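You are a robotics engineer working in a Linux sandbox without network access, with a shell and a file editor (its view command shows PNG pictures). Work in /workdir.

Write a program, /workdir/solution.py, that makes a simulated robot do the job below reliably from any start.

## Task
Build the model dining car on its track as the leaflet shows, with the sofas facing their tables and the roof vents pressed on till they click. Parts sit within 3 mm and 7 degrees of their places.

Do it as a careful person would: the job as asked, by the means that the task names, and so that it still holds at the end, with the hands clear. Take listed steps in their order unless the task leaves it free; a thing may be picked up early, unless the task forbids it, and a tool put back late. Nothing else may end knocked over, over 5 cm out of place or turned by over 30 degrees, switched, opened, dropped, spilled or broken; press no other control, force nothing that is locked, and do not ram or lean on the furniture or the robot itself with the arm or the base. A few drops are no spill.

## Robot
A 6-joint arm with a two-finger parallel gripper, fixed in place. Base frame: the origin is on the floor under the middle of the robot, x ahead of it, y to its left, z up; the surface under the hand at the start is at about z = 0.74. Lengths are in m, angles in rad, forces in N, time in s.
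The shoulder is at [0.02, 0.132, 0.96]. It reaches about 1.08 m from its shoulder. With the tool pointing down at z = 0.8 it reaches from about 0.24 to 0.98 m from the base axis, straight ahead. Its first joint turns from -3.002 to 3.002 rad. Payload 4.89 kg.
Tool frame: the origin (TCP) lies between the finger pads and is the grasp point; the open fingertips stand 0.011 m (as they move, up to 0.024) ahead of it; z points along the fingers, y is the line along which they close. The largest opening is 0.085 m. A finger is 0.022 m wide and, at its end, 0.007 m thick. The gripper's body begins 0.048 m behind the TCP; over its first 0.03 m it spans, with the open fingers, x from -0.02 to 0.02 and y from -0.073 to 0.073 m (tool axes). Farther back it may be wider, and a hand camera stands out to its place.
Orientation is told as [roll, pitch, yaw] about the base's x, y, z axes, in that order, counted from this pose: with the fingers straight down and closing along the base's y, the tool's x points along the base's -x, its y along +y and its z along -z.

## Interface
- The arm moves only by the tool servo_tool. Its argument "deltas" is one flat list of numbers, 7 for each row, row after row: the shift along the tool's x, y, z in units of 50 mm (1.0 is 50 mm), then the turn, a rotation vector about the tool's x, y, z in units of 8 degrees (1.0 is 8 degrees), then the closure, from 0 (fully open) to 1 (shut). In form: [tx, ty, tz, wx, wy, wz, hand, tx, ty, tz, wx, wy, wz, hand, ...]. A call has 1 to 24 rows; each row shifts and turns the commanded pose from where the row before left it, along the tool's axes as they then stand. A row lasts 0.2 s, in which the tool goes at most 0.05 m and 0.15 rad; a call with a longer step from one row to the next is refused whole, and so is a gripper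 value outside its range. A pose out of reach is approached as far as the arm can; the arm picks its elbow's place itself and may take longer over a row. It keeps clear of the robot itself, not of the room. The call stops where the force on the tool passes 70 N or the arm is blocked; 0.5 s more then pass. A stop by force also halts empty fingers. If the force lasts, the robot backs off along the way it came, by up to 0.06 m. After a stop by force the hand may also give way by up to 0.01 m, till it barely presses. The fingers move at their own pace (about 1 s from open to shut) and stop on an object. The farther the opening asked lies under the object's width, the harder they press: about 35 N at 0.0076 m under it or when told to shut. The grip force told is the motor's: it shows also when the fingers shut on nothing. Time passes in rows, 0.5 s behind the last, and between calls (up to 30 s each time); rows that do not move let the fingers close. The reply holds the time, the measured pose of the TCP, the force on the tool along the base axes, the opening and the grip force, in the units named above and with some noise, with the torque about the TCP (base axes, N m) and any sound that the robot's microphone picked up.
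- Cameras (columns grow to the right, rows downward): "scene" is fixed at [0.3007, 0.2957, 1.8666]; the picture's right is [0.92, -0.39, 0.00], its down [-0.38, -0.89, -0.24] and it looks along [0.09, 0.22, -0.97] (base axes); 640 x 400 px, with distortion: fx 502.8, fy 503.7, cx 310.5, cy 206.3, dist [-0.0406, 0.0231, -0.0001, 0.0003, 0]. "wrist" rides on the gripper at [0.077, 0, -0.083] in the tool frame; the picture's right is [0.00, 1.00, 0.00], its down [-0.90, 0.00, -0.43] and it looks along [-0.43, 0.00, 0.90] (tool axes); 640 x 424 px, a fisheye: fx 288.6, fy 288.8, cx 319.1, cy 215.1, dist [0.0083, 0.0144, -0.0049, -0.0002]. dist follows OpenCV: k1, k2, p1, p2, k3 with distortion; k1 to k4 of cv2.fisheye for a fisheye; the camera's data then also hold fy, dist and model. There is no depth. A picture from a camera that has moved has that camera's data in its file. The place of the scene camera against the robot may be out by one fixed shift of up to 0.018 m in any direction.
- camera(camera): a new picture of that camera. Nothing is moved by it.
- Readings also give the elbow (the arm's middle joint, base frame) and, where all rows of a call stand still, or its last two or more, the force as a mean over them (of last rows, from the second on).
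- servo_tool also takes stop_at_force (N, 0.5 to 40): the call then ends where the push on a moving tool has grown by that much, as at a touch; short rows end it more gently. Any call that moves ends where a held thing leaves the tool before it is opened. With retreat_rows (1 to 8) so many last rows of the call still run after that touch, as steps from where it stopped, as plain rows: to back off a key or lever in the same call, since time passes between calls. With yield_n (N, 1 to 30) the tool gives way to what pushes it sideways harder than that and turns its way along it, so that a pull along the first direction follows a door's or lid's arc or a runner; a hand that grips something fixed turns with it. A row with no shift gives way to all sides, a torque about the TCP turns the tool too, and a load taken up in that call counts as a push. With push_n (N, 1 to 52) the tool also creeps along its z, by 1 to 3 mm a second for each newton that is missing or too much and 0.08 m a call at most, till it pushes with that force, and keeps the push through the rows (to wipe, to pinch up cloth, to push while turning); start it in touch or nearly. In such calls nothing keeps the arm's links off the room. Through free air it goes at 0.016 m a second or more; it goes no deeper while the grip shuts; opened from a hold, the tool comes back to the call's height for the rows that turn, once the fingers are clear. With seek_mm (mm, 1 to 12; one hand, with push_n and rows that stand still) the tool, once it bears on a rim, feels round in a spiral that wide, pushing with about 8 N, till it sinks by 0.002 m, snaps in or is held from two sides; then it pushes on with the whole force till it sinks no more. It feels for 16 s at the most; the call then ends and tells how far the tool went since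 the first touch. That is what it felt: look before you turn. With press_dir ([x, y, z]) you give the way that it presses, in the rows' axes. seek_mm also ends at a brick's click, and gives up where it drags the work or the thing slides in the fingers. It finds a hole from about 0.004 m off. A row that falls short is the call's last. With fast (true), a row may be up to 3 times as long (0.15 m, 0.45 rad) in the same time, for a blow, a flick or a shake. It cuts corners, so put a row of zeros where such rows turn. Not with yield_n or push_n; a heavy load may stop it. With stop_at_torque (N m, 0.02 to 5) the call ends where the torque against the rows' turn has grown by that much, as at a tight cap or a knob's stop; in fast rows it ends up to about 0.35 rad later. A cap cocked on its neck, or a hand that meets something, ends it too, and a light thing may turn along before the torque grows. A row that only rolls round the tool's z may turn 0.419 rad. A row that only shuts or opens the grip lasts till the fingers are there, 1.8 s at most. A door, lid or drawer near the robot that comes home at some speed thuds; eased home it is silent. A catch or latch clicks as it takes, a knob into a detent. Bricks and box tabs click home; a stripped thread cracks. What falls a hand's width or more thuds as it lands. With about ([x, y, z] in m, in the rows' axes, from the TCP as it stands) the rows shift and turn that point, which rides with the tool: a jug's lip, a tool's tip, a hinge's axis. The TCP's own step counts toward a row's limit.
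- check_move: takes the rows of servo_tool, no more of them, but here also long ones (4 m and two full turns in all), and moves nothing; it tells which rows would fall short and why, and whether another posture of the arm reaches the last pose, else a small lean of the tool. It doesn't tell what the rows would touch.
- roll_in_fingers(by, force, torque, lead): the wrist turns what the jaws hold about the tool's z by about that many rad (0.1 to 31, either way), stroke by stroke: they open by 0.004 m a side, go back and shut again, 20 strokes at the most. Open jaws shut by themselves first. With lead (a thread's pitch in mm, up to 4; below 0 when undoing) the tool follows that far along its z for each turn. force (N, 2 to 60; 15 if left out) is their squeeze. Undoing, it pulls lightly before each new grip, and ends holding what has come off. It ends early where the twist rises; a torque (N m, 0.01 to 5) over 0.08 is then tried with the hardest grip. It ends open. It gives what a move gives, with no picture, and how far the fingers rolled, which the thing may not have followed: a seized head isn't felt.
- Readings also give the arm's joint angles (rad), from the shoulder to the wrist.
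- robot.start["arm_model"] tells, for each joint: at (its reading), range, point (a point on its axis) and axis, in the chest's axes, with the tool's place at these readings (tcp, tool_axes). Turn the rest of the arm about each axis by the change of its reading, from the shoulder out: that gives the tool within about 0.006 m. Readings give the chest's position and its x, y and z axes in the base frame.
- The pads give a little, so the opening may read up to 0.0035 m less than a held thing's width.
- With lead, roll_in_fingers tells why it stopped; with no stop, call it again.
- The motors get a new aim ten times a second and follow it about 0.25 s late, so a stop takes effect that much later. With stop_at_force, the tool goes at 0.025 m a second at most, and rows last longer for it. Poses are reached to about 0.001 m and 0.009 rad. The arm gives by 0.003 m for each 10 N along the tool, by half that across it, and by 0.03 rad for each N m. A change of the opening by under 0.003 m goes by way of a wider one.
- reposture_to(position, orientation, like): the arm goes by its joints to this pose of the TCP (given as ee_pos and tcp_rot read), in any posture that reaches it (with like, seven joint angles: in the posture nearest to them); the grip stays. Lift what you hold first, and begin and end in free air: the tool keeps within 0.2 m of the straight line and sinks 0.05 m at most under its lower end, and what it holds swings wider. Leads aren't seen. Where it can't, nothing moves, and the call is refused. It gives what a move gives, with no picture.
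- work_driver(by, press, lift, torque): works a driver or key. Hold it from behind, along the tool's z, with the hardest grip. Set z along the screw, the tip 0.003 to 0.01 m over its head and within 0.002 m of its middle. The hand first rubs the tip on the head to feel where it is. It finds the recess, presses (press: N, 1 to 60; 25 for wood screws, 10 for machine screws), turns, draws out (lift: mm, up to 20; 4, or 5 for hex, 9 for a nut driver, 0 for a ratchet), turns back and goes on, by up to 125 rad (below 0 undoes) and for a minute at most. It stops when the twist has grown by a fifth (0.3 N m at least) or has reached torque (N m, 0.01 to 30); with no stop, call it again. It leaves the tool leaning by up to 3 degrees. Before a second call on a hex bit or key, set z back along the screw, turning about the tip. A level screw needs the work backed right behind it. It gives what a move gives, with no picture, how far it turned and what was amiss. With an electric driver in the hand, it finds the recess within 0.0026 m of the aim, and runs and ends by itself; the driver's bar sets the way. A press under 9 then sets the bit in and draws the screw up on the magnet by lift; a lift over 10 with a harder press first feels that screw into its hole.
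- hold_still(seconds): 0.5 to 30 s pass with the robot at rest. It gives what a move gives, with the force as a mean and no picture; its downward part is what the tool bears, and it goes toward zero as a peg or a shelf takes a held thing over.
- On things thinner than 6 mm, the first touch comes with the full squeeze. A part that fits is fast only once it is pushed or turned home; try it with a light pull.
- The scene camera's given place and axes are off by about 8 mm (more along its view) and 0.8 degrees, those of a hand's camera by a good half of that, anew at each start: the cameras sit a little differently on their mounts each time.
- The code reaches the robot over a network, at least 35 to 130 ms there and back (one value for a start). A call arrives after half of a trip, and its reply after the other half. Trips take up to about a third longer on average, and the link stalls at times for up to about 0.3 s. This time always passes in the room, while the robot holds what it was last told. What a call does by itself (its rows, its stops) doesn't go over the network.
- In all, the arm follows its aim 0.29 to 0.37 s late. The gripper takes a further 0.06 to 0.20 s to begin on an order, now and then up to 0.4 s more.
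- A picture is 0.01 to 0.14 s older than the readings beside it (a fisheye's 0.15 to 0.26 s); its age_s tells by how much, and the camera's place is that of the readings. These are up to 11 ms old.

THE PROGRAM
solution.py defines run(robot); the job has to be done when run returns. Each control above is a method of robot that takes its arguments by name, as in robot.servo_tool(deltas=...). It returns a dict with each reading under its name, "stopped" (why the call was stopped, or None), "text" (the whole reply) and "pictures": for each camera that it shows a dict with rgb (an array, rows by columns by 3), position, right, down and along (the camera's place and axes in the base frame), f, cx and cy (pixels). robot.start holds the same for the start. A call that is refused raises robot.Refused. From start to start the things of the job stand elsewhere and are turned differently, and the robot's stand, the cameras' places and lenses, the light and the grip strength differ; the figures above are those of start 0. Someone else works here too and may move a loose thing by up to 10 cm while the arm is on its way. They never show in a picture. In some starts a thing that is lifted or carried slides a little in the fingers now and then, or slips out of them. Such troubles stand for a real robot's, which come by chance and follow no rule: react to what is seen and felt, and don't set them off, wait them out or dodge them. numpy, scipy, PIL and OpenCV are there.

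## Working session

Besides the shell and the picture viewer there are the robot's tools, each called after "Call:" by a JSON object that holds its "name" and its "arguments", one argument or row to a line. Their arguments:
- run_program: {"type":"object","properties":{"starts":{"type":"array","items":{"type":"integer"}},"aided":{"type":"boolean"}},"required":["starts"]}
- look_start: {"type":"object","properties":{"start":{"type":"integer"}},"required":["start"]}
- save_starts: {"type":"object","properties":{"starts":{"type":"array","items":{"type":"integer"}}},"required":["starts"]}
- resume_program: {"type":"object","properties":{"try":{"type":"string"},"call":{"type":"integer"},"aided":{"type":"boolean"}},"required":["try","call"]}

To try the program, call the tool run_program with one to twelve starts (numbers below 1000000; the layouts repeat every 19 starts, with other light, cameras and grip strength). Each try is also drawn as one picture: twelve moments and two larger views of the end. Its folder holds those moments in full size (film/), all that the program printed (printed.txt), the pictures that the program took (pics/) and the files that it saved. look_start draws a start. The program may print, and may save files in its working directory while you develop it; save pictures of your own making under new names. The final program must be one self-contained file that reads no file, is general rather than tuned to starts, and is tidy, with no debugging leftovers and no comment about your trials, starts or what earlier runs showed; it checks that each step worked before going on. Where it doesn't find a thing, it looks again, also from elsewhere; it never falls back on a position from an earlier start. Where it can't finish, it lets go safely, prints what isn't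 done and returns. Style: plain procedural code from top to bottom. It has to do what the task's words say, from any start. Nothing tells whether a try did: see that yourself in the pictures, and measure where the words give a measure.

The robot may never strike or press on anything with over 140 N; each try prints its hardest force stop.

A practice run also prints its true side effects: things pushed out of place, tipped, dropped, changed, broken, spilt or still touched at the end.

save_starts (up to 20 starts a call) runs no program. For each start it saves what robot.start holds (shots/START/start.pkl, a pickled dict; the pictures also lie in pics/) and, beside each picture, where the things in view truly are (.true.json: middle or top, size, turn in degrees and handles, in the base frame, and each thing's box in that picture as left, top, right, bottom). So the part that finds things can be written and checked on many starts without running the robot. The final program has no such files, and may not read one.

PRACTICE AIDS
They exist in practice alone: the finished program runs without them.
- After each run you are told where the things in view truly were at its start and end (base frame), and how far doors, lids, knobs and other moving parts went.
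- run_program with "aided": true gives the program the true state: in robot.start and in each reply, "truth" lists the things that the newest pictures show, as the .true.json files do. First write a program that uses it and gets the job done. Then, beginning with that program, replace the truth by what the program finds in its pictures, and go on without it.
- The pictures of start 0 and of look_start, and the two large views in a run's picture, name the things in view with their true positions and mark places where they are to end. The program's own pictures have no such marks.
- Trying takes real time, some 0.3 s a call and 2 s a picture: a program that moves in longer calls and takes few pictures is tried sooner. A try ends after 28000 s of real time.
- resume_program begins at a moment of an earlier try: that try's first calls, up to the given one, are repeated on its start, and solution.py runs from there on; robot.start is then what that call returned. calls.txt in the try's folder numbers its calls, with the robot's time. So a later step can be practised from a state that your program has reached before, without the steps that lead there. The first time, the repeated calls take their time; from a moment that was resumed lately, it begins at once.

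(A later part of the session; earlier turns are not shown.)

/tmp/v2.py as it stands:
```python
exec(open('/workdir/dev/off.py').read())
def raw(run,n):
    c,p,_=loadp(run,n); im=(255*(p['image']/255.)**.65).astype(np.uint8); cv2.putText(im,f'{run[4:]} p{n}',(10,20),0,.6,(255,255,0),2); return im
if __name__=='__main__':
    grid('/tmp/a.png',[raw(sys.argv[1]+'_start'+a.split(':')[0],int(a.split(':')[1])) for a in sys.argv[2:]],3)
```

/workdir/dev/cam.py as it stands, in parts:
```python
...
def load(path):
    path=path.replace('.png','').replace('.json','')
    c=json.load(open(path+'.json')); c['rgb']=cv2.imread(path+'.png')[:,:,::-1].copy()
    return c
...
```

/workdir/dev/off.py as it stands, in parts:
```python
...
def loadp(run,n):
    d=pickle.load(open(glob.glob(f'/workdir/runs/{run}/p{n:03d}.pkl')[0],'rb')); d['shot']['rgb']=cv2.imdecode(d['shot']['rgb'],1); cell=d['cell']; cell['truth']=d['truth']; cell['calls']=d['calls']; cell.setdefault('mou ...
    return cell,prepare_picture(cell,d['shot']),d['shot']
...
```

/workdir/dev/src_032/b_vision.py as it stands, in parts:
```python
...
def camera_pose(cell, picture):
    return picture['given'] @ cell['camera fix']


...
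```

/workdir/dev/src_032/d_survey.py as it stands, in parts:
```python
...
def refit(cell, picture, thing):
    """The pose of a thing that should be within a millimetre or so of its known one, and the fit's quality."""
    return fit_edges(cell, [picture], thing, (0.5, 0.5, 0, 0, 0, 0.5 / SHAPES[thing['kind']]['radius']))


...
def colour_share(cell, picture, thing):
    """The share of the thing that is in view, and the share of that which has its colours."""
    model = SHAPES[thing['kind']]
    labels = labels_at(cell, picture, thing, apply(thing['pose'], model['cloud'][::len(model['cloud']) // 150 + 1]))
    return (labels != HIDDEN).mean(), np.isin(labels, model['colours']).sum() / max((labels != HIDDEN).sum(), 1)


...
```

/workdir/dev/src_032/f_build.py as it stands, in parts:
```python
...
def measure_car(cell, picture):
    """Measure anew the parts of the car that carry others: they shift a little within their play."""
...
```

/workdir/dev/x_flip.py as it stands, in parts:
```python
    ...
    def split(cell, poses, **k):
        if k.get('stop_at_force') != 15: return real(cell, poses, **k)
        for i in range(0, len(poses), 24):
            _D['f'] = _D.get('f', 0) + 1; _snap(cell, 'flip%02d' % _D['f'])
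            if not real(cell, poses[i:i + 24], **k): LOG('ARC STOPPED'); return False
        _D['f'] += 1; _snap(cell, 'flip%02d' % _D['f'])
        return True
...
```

```bash
cd /workdir; cat > /tmp/drops.py <<'E'
import re,glob,numpy as np
rows=[]
for f in sorted(glob.glob('/workdir/runs/0[23]*/log.txt')):
    L=open(f).read().split('\n')
    for i,l in enumerate(L):
        if 'slipped out' in l and 'MISHAP' in l:
            kind=l.split('MISHAP ')[1].split()[0]
            test=any('TEST DROP' in x for x in L[max(0,i-3):i])
            tr=[x for x in L[max(0,i-3):i] if 'TEST DROP' in x]
            trk=re.findall(r'track \[(.*?)\]',tr[0])[0].split() if tr and 'track' in tr[0] else None
            nx=[x for x in L[i:i+60] if 'LOCATE' in x]
            if not nx: continue
            x=nx[0].replace('np.float64','').replace('array','')
            nums=re.findall(r'\[\s*(-?\d+\.?\d*)[ ,]+(-?\d+\.?\d*)[ ,]+(-?\d+\.?\d*)[ ,]+(-?\d+\.?\d*)\s*\]',x)
            a=np.array(nums[0],float); b=np.array(nums[1],float) if len(nums)>1 else None
            t=re.findall(r"'tilt (\d+)",x)
            rows.append((kind,test,a[2]-740,None if b is None else np.hypot(*(a-b)[:2]),t[0] if t else None,f.split('/')[3],trk))
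for r in sorted(rows,key=lambda r:(r[0],r[2])): print(r[0],'T' if r[1] else 'REAL','h=%.0f'%r[2],'d=%s'%(None if r[3] is None else round(r[3])),'tilt',r[4],r[5],r[6] and [round(float(v)) for v in r[6][:2]])
E
python /tmp/drops.py
```

```text
bogie REAL h=37 d=0 tilt 0 032_start75 None
bogie T h=53 d=5 tilt 0 024_start21 [211, 20]
bogie REAL h=54 d=35 tilt 0 025_start54 None
bogie T h=54 d=1 tilt 0 024_start29 [288, -98]
bogie REAL h=54 d=19 tilt 0 024_start35 None
bogie T h=54 d=31 tilt 0 024_start19 [336, 123]
bogie T h=54 d=1 tilt 0 024_start37 [257, -63]
bogie T h=54 d=1 tilt 0 024_start32 [347, 9]
bogie T h=54 d=24 tilt 0 024_start28 [338, -84]
bogie REAL h=54 d=44 tilt 0 024_start20 None
bogie REAL h=55 d=54 tilt 0 032_start78 None
bogie T h=55 d=17 tilt 0 024_start22 [221, -115]
bogie REAL h=55 d=44 tilt 0 024_start24 None
bogie T h=55 d=0 tilt 0 024_start33 [292, -36]
bogie T h=55 d=0 tilt 0 024_start36 [393, 17]
bogie REAL h=88 d=25 tilt 0 032_start82 None
bogie REAL h=92 d=48 tilt 159 031_start59 None
counter REAL h=58 d=84 tilt 0 032_start79 None
counter T h=72 d=2 tilt 0 031_start71 [-189, 174]
counter T h=72 d=8 tilt 1 032_start83 [-15, 9]
counter T h=111 d=None tilt None 032_start81 [-126, -46]
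counter T h=122 d=None tilt None 032_start78 [-136, -46]
counter T h=140 d=20 tilt 136 031_start53 [-127, -1]
end T h=57 d=42 tilt 0 032_start74 [412, -149]
end T h=58 d=14 tilt 90 031_start60 [179, -73]
end T h=58 d=36 tilt 90 031_start55 [339, -128]
end REAL h=59 d=60 tilt 180 024_start20 None
end T h=59 d=72 tilt 90 031_start56 [196, 54]
end T h=59 d=29 tilt 90 031_start59 [307, 17]
end REAL h=59 d=35 tilt 0 032_start82 None
end T h=59 d=9 tilt 90 032_start83 [207, -7]
end T h=66 d=27 tilt 8 032_start79 [218, 23]
end T h=84 d=26 tilt 78 031_start62 [206, 38]
end REAL h=112 d=52 tilt 0 024_start20 None
end T h=139 d=1 tilt 0 025_start44 [137, 0]
end REAL h=139 d=50 tilt 91 029_start51 None
floor T h=58 d=1 tilt 16 025_start57 [21, -87]
floor T h=58 d=9 tilt 17 032_start80 [-58, -60]
floor T h=59 d=28 tilt 12 025_start39 [9, -49]
floor T h=59 d=1 tilt 6 025_start46 [0, -118]
floor REAL h=59 d=35 tilt 0 032_start73 None
floor REAL h=59 d=13 tilt 0 020_start6 None
floor REAL h=60 d=57 tilt 0 032_start76 None
floor T h=63 d=2 tilt 0 025_start47 [1, -1]
floor T h=64 d=9 tilt 6 031_start53 [15, -97]
floor T h=64 d=49 tilt 18 032_start77 [4, -16]
floor T h=64 d=0 tilt 0 025_start57 [0, 0]
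floor T h=64 d=14 tilt 6 025_start45 [1, -99]
floor REAL h=64 d=0 tilt 0 024_start37 None
floor T h=64 d=19 tilt 6 025_start43 [2, -97]
floor T h=65 d=2 tilt 0 025_start41 [0, 1]
floor T h=65 d=55 tilt 17 032_start73 [3, -14]
floor T h=65 d=12 tilt 9 031_start70 [-12, -92]
floor T h=65 d=2 tilt 0 025_start54 [-1, 2]
floor T h=67 d=70 tilt 0 032_start78 [-2, -16]
it REAL h=28 d=7 tilt 0 032_start80 None
it REAL h=45 d=112 tilt 6 031_start69 None
it REAL h=169 d=55 tilt 17 029_start52 None
it REAL h=184 d=27 tilt 0 031_start62 None
roof REAL h=20 d=6 tilt 6 020_start3 None
roof REAL h=24 d=7 tilt 0 032_start82 None
roof REAL h=46 d=65 tilt 180 032_start83 None
roof REAL h=53 d=257 tilt 0 032_start75 None
roof REAL h=59 d=16 tilt 0 031_start69 None
roof T h=59 d=0 tilt 0 031_start58 [48, 131]
roof T h=100 d=5 tilt 0 032_start82 [19, 82]
roof T h=115 d=1 tilt 0 032_start72 [36, 76]
roof T h=115 d=27 tilt 24 025_start42 [44, 87]
roof T h=116 d=62 tilt 0 025_start46 [25, 94]
roof T h=117 d=26 tilt 0 025_start41 [58, 84]
roof T h=117 d=39 tilt 0 031_start71 [39, 94]
roof REAL h=117 d=45 tilt 0 029_start50 None
roof T h=118 d=22 tilt 0 025_start47 [41, 66]
roof REAL h=118 d=49 tilt 0 020_start4 None
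roof T h=139 d=109 tilt 180 032_start75 [15, 44]
roof T h=140 d=91 tilt 180 025_start40 [0, 39]
roof T h=140 d=35 tilt 0 025_start48 [-38, 81]
sofa REAL h=21 d=46 tilt 90 024_start37 None
sofa REAL h=32 d=50 tilt 90 025_start45 None
sofa REAL h=57 d=117 tilt 90 020_start18 None
sofa T h=57 d=5 tilt 0 032_start79 [-173, -75]
sofa T h=57 d=16 tilt 0 031_start60 [273, -172]
sofa T h=57 d=39 tilt 90 031_start61 [-358, -50]
sofa REAL h=57 d=36 tilt 0 031_start55 None
sofa REAL h=58 d=94 tilt 90 032_start74 None
sofa T h=58 d=13 tilt 0 025_start39 [-296, -78]
sofa REAL h=58 d=114 tilt 90 032_start75 None
sofa T h=58 d=26 tilt 0 032_start74 [212, 21]
sofa T h=58 d=5 tilt 0 031_start62 [-278, -73]
sofa T h=59 d=1 tilt 0 031_start58 [325, 67]
sofa T h=59 d=21 tilt 90 031_start69 [299, 55]
sofa T h=59 d=2 tilt 0 031_start70 [-281, -65]
sofa T h=60 d=124 tilt 90 025_start48 [-187, -8]
sofa T h=66 d=1 tilt 0 025_start40 [-442, 43]
sofa T h=83 d=41 tilt 90 025_start45 [-187, -14]
sofa T h=93 d=183 tilt 90 031_start68 [-160, 6]
sofa T h=105 d=15 tilt 103 031_start59 [-84, 0]
sofa REAL h=115 d=49 tilt 62 031_start59 None
table REAL h=57 d=182 tilt 2 032_start76 None
table REAL h=58 d=102 tilt 73 032_start82 None
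table REAL h=58 d=94 tilt 72 024_start24 None
table T h=58 d=0 tilt 0 032_start82 [-335, -155]
table T h=59 d=0 tilt 0 025_start44 [-304, -135]
table REAL h=59 d=86 tilt 0 024_start20 None
table REAL h=60 d=46 tilt 0 031_start61 None
table T h=62 d=53 tilt 66 031_start55 [-57, -57]
table REAL h=66 d=None tilt None 020_start2 None
table T h=70 d=1 tilt 1 032_start76 [-209, 108]
table T h=84 d=58 tilt 180 031_start56 [-93, -52]
table T h=93 d=None tilt None 032_start75 [-75, -44]
table T h=106 d=141 tilt 68 032_start72 [-113, -35]
table T h=120 d=29 tilt 67 025_start43 [-157, -16]
vent T h=57 d=31 tilt 2 025_start43 [-12, 113]
vent T h=58 d=26 tilt 180 025_start39 [366, -65]
vent T h=58 d=0 tilt 0 025_start47 [258, -98]
vent T h=58 d=0 tilt 0 031_start59 [162, 103]
vent T h=58 d=0 tilt 0 025_start45 [305, 36]
vent T h=58 d=4 tilt 90 031_start53 [305, -111]
vent T h=59 d=0 tilt 0 031_start58 [298, -2]
vent T h=59 d=0 tilt 0 025_start40 [89, 74]
vent T h=59 d=0 tilt 0 031_start71 [250, -84]
vent REAL h=60 d=98 tilt 8 020_start4 None
vent T h=60 d=39 tilt 139 032_start75 [341, 145]
vent T h=60 d=0 tilt 0 025_start41 [223, 2]
vent T h=64 d=1 tilt 0 031_start56 [222, 1]
vent REAL h=94 d=137 tilt 90 031_start59 None
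vent T h=101 d=1 tilt 0 025_start46 [162, -70]
vent T h=121 d=150 tilt 0 032_start80 [123, -65]
vent T h=123 d=137 tilt 36 032_start74 [152, 58]
wall T h=56 d=0 tilt 90 023_start3 [-207, 119]
wall T h=57 d=14 tilt 90 023_start3 [-265, 115]
wall T h=58 d=8 tilt 88 031_start69 [-281, 144]
wall T h=58 d=1 tilt 1 025_start45 [-244, 60]
wall REAL h=58 d=None tilt None 024_start28 None
wall T h=58 d=2 tilt 90 025_start44 [-254, 139]
wall T h=58 d=5 tilt 89 025_start47 [-287, 121]
wall T h=59 d=6 tilt 64 025_start57 [-196, 60]
wall T h=59 d=0 tilt 88 032_start82 [-269, 136]
wall REAL h=59 d=83 tilt 83 020_start18 None
wall T h=59 d=0 tilt 0 025_start40 [-257, 80]
wall T h=60 d=4 tilt 4 031_start60 [-176, 98]
wall T h=60 d=5 tilt 92 025_start42 [-276, 141]
wall REAL h=60 d=32 tilt 0 024_start20 None
wall T h=60 d=0 tilt 0 032_start72 [-194, 51]
wall T h=60 d=None tilt None 025_start39 [-159, 69]
wall T h=69 d=14 tilt 102 025_start48 [-315, 79]
wall T h=69 d=17 tilt 98 025_start46 [-269, 75]
wall T h=69 d=5 tilt 52 025_start43 [-168, 61]
wall T h=76 d=11 tilt 56 025_start54 [-137, 58]
wall T h=96 d=0 tilt 0 032_start79 [-142, 49]
wall T h=115 d=13 tilt 90 024_start33 [-119, 28]
wall T h=115 d=24 tilt 79 031_start62 [-272, 72]
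wall REAL h=116 d=83 tilt 82 031_start55 None
wall T h=116 d=4 tilt 96 024_start29 [-120, 32]
wall T h=117 d=2 tilt 0 024_start19 [-116, 36]
wall T h=128 d=106 tilt 90 024_start21 [-91, 23]
wall T h=138 d=36 tilt 82 024_start24 [-113, 64]
wall T h=139 d=69 tilt 107 025_start41 [-201, 95]
wall T h=139 d=None tilt None 024_start37 [-104, 69]
wall T h=140 d=20 tilt 92 024_start28 [-112, 61]
wall T h=140 d=29 tilt 88 024_start36 [-123, 41]
wall T h=141 d=None tilt None 024_start32 [-113, 60]
wall T h=141 d=38 tilt 65 024_start22 [-96, 75]
```

```bash
cd /workdir; grep -n "step 12\|step 13\|step 14" -A3 runs/032_start72/log.txt | cut -c1-150 | head -30; grep -n "step 12" -A3 runs/032_start79/log.txt | cut -c1-150
```

```text
231:[350 839s] ===== step 12 wall (0, 23.55, 53, 0) real 1284
232-[354 849s] car p079 floor [ 0.17 -0.17  0.51] end [ 0.47 -0.5  -0.2 ]
233-[357 857s] car p080 floor [-0.26  0.53  0.25] end [-0.04  0.03 -2.01]
234-[359 861s] p081 [ 300.  808.  940. -110.] 1.9s
--
254:[381 909s] ===== step 13 wall (0, -23.55, 53, 0) real 1365
255-[385 919s] car p085 floor [ 0.45 -0.11  0.76] end [ 0.05  0.23 -0.69]
256-[388 927s] car p086 floor [-0.47  0.16 -1.38] end [ 0.34 -0.1  -2.75]
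257-[390 932s] p087 [ 306.  788.  928. -111.] 1.2s
--
288:[437 1063s] ===== step 14 roof (0, 0, 103, 0) real 1567
289-[441 1074s] car p098 floor [ 0.36 -0.15  0.93] end [-0.   -0.19 -2.03]
290-[444 1082s] car p099 floor [-0.09  0.03  0.15] end [-0.36  0.   -2.89]
291-[446 1086s] p100 [ 651.  557.  950. -139.] 2.2s
295:[443 1052s] ===== step 12 wall (0, 23.55, 53, 0) real 1646
296-[447 1062s] car p096 floor [0.   0.08 1.24] end [ 0.21 -0.43 -2.35]
297-[450 1070s] car p097 floor [-0.36  0.24  0.75] end [ 0.33 -0.16 -3.41]
298-[453 1077s] p098 [ 787.  432.  938. -151.] 0.8s
```

```bash
cd /workdir; python /tmp/v2.py 032 72:79 72:80 72:98 79:96 79:97 72:99
```

```text
(no output)
```

View /tmp/a.png

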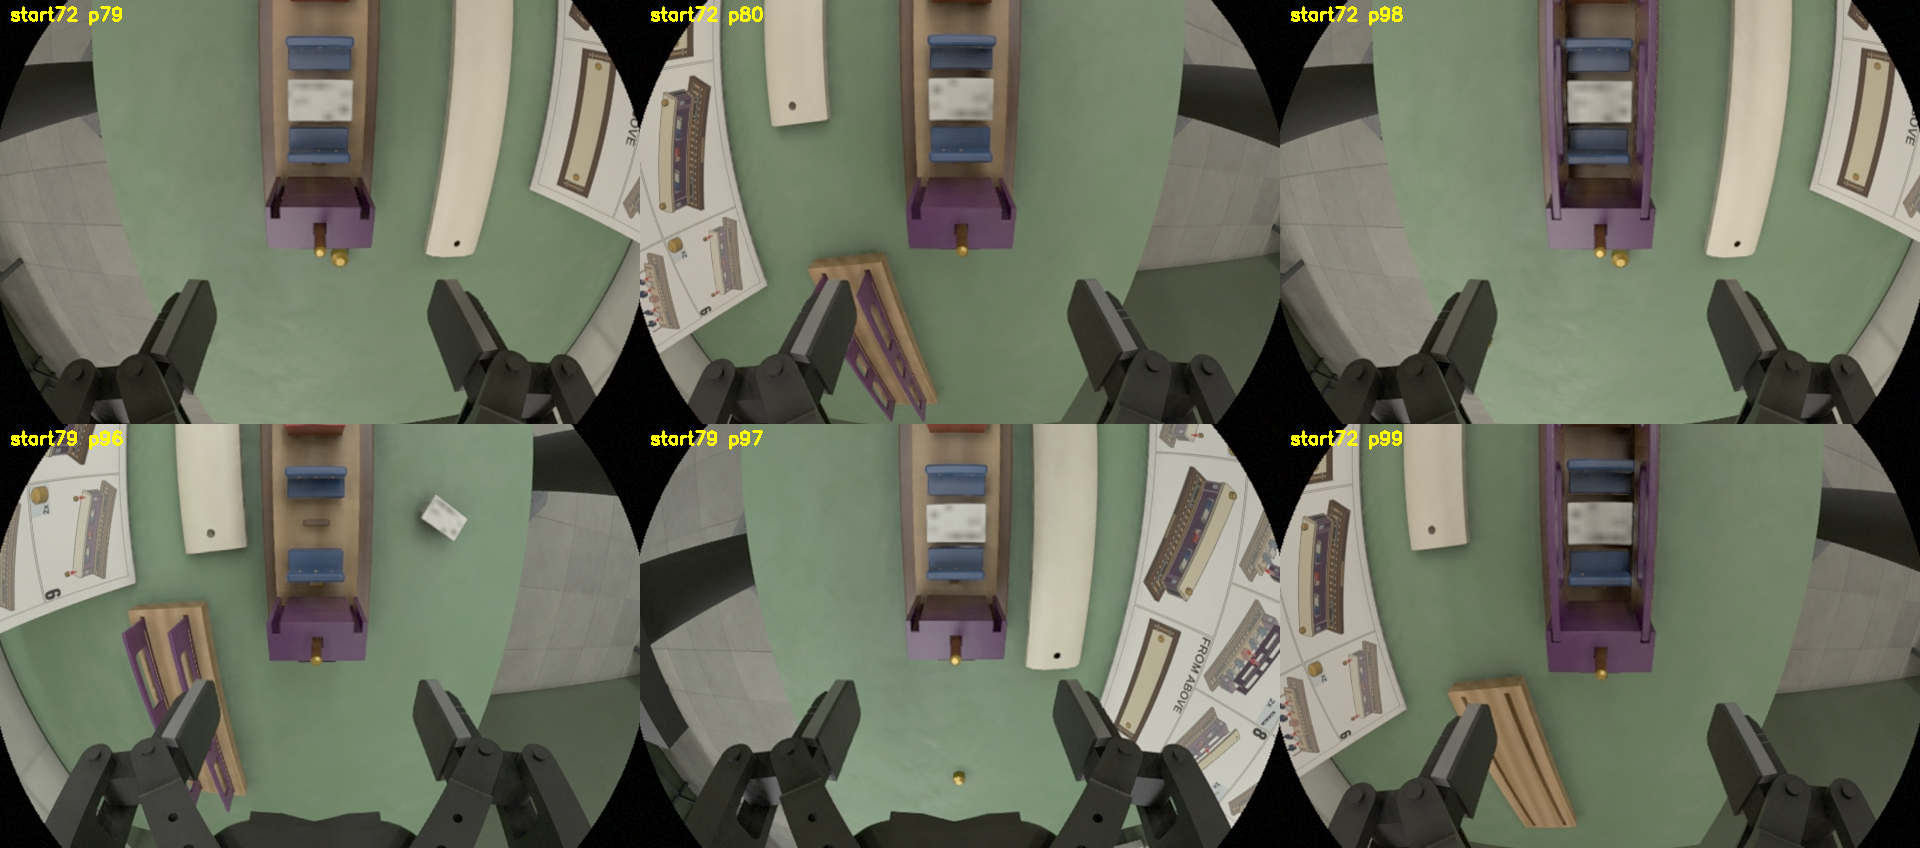

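```bash
cd /workdir; cat > /tmp/q.py <<'E'
exec(open('/workdir/dev/off.py').read())
import re
rows=[]
for run in sorted(glob.glob('/workdir/runs/03[12]_*'))[int(sys.argv[1])::2]:
    run=run.split('/')[-1]
    log=open(f'/workdir/runs/{run}/log.txt').read()
    ns=[int(n) for n in re.findall(r'CHECK p(\d+)',log)]
    for m in re.finditer(r'step 1[234] (wall|roof).*\n.*car p(\d+).*\n.*car p(\d+)',log): ns+= [int(m.group(2)),int(m.group(3))]
    for n in ns:
        c,p,_=loadp(run,n)
        measure_car(c,p)
        eye=camera_pose(c,p)[:3,3]
        for t in c['things']:
            if t['placed'] and t['kind'] in ('counter','table','sofa','end','wall'):
                v,col=colour_share(c,p,t)
                if v>0.4:
                    q=refit(c,p,t)[1]
                    rows.append((run,n,t['kind'],round(v,2),round(col,2),round(q,2),round(np.linalg.norm(eye-t['pose'][:3,3]))))
pickle.dump(rows,open(f'/tmp/aud{sys.argv[1]}.pkl','wb'))
E
export OMP_NUM_THREADS=1; (python /tmp/q.py 0 & python /tmp/q.py 1; wait); python - <<'E'
import pickle,numpy as np
R=pickle.load(open('/tmp/aud0.pkl','rb'))+pickle.load(open('/tmp/aud1.pkl','rb'))
for k in ('counter','table','sofa','end','wall'):
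    r=[x for x in R if x[2]==k]; a=np.array([x[3:] for x in r])
    print(k,len(r),np.percentile(a[:,1],[1,5,50]),np.percentile(a[:,2],[1,5,50]))
    for x in r:
        if x[4]<0.45 or x[5]<0.35: print('   ',x)
E
```

```text
counter 184 [0.7749 0.8115 0.94  ] [0.3745 0.5945 0.905 ]
    ('031_start59', 133, 'counter', np.float64(0.45), np.float64(1.0), np.float64(0.25), 213)
    ('032_start80', 115, 'counter', np.float64(0.4), np.float64(1.0), np.float64(0.15), 211)
table 253 [0.    0.696 0.9  ] [0.1412 0.596  0.97  ]
    ('032_start79', 78, 'table', np.float64(0.93), np.float64(0.0), np.float64(0.32), 174)
    ('032_start79', 82, 'table', np.float64(0.92), np.float64(0.0), np.float64(0.07), 198)
    ('032_start79', 95, 'table', np.float64(0.94), np.float64(0.0), np.float64(0.17), 237)
    ('032_start79', 108, 'table', np.float64(0.9), np.float64(0.0), np.float64(0.07), 216)
    ('032_start79', 96, 'table', np.float64(0.95), np.float64(0.0), np.float64(0.11), 200)
    ('032_start79', 109, 'table', np.float64(0.95), np.float64(0.0), np.float64(0.19), 200)
    ('032_start79', 115, 'table', np.float64(0.95), np.float64(0.0), np.float64(0.19), 201)
sofa 386 [0.07 0.12 0.69] [0.38   0.4725 0.77  ]
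    ('031_start53', 87, 'sofa', np.float64(0.51), np.float64(0.4), np.float64(0.71), 222)
    ('031_start56', 70, 'sofa', np.float64(0.96), np.float64(0.09), np.float64(1.0), 235)
    ('031_start56', 99, 'sofa', np.float64(0.68), np.float64(0.4), np.float64(0.57), 224)
    ('031_start59', 97, 'sofa', np.float64(0.97), np.float64(0.18), np.float64(0.99), 244)
    ('031_start59', 120, 'sofa', np.float64(0.57), np.float64(0.44), np.float64(0.47), 230)
    ('031_start59', 126, 'sofa', np.float64(0.45), np.float64(0.11), np.float64(0.54), 240)
    ('031_start59', 132, 'sofa', np.float64(0.48), np.float64(0.1), np.float64(0.28), 241)
    ('031_start70', 57, 'sofa', np.float64(0.96), np.float64(0.1), np.float64(1.0), 233)
    ('032_start72', 74, 'sofa', np.float64(0.77), np.float64(0.08), np.float64(1.0), 311)
    ('032_start72', 74, 'sofa', np.float64(0.43), np.float64(0.36), np.float64(0.91), 208)
    ('032_start72', 78, 'sofa', np.float64(0.77), np.float64(0.44), np.float64(0.88), 310)
    ('032_start74', 59, 'sofa', np.float64(0.94), np.float64(0.07), np.float64(0.97), 231)
    ('032_start74', 85, 'sofa', np.float64(0.68), np.float64(0.02), np.float64(0.59), 271)
    ('032_start74', 89, 'sofa', np.float64(0.49), np.float64(0.41), np.float64(0.65), 215)
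    ('032_start74', 104, 'sofa', np.float64(0.66), np.float64(0.39), np.float64(0.82), 223)
    ('032_start80', 80, 'sofa', np.float64(0.97), np.float64(0.12), np.float64(1.0), 238)
    ('032_start80', 92, 'sofa', np.float64(0.52), np.float64(0.43), np.float64(0.69), 224)
    ('032_start80', 98, 'sofa', np.float64(0.97), np.float64(0.43), np.float64(0.76), 201)
    ('032_start80', 105, 'sofa', np.float64(0.42), np.float64(0.44), np.float64(0.63), 235)
    ('032_start82', 75, 'sofa', np.float64(0.87), np.float64(0.07), np.float64(0.99), 235)
    ('032_start82', 83, 'sofa', np.float64(0.59), np.float64(0.44), np.float64(0.89), 222)
    ('032_start82', 92, 'sofa', np.float64(0.6), np.float64(0.38), np.float64(0.7), 223)
    ('032_start82', 98, 'sofa', np.float64(0.46), np.float64(0.32), np.float64(0.7), 236)
    ('032_start82', 119, 'sofa', np.float64(0.6), np.float64(0.22), np.float64(0.72), 239)
    ('031_start55', 58, 'sofa', np.float64(0.94), np.float64(0.12), np.float64(1.0), 235)
    ('031_start55', 67, 'sofa', np.float64(0.54), np.float64(0.0), np.float64(0.98), 275)
    ('031_start55', 71, 'sofa', np.float64(0.46), np.float64(0.44), np.float64(0.76), 220)
    ('031_start58', 58, 'sofa', np.float64(0.89), np.float64(0.07), np.float64(1.0), 235)
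    ('031_start58', 71, 'sofa', np.float64(0.53), np.float64(0.39), np.float64(0.88), 222)
    ('031_start60', 59, 'sofa', np.float64(0.96), np.float64(0.13), np.float64(0.97), 230)
    ('031_start60', 87, 'sofa', np.float64(0.42), np.float64(0.44), np.float64(0.82), 227)
    ('031_start62', 57, 'sofa', np.float64(0.96), np.float64(0.1), np.float64(0.94), 226)
    ('031_start62', 62, 'sofa', np.float64(0.78), np.float64(0.08), np.float64(0.98), 264)
    ('031_start62', 80, 'sofa', np.float64(0.45), np.float64(0.31), np.float64(0.85), 211)
    ('031_start62', 80, 'sofa', np.float64(0.77), np.float64(0.08), np.float64(1.0), 311)
    ('031_start62', 101, 'sofa', np.float64(0.68), np.float64(0.15), np.float64(0.67), 221)
    ('031_start62', 107, 'sofa', np.float64(0.57), np.float64(0.12), np.float64(0.62), 220)
    ('031_start69', 68, 'sofa', np.float64(0.97), np.float64(0.13), np.float64(0.99), 245)
    ('031_start69', 86, 'sofa', np.float64(0.58), np.float64(0.16), np.float64(0.64), 240)
    ('031_start69', 106, 'sofa', np.float64(0.65), np.float64(0.13), np.float64(0.56), 245)
    ('031_start71', 64, 'sofa', np.float64(0.92), np.float64(0.11), np.float64(1.0), 241)
    ('031_start71', 82, 'sofa', np.float64(0.42), np.float64(0.07), np.float64(0.69), 239)
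    ('031_start71', 88, 'sofa', np.float64(0.42), np.float64(0.08), np.float64(0.41), 239)
    ('032_start75', 94, 'sofa', np.float64(0.96), np.float64(0.09), np.float64(0.97), 236)
    ('032_start75', 112, 'sofa', np.float64(0.51), np.float64(0.34), np.float64(0.71), 222)
    ('032_start79', 78, 'sofa', np.float64(0.85), np.float64(0.11), np.float64(0.62), 235)
    ('032_start79', 95, 'sofa', np.float64(0.55), np.float64(0.41), np.float64(0.75), 221)
    ('032_start83', 65, 'sofa', np.float64(0.95), np.float64(0.1), np.float64(0.99), 243)
    ('032_start83', 88, 'sofa', np.float64(0.49), np.float64(0.26), np.float64(0.7), 227)
    ('032_start83', 94, 'sofa', np.float64(0.54), np.float64(0.43), np.float64(0.7), 238)
    ('032_start83', 100, 'sofa', np.float64(0.5), np.float64(0.44), np.float64(0.68), 237)
end 93 [0.716 0.756 0.91 ] [0.5464 0.666  0.8   ]
wall 101 [0.43 0.51 0.65] [0.44 0.5  0.66]
    ('031_start59', 132, 'wall', np.float64(0.6), np.float64(0.43), np.float64(0.86), 223)
    ('031_start62', 111, 'wall', np.float64(0.41), np.float64(0.39), np.float64(0.74), 201)
```

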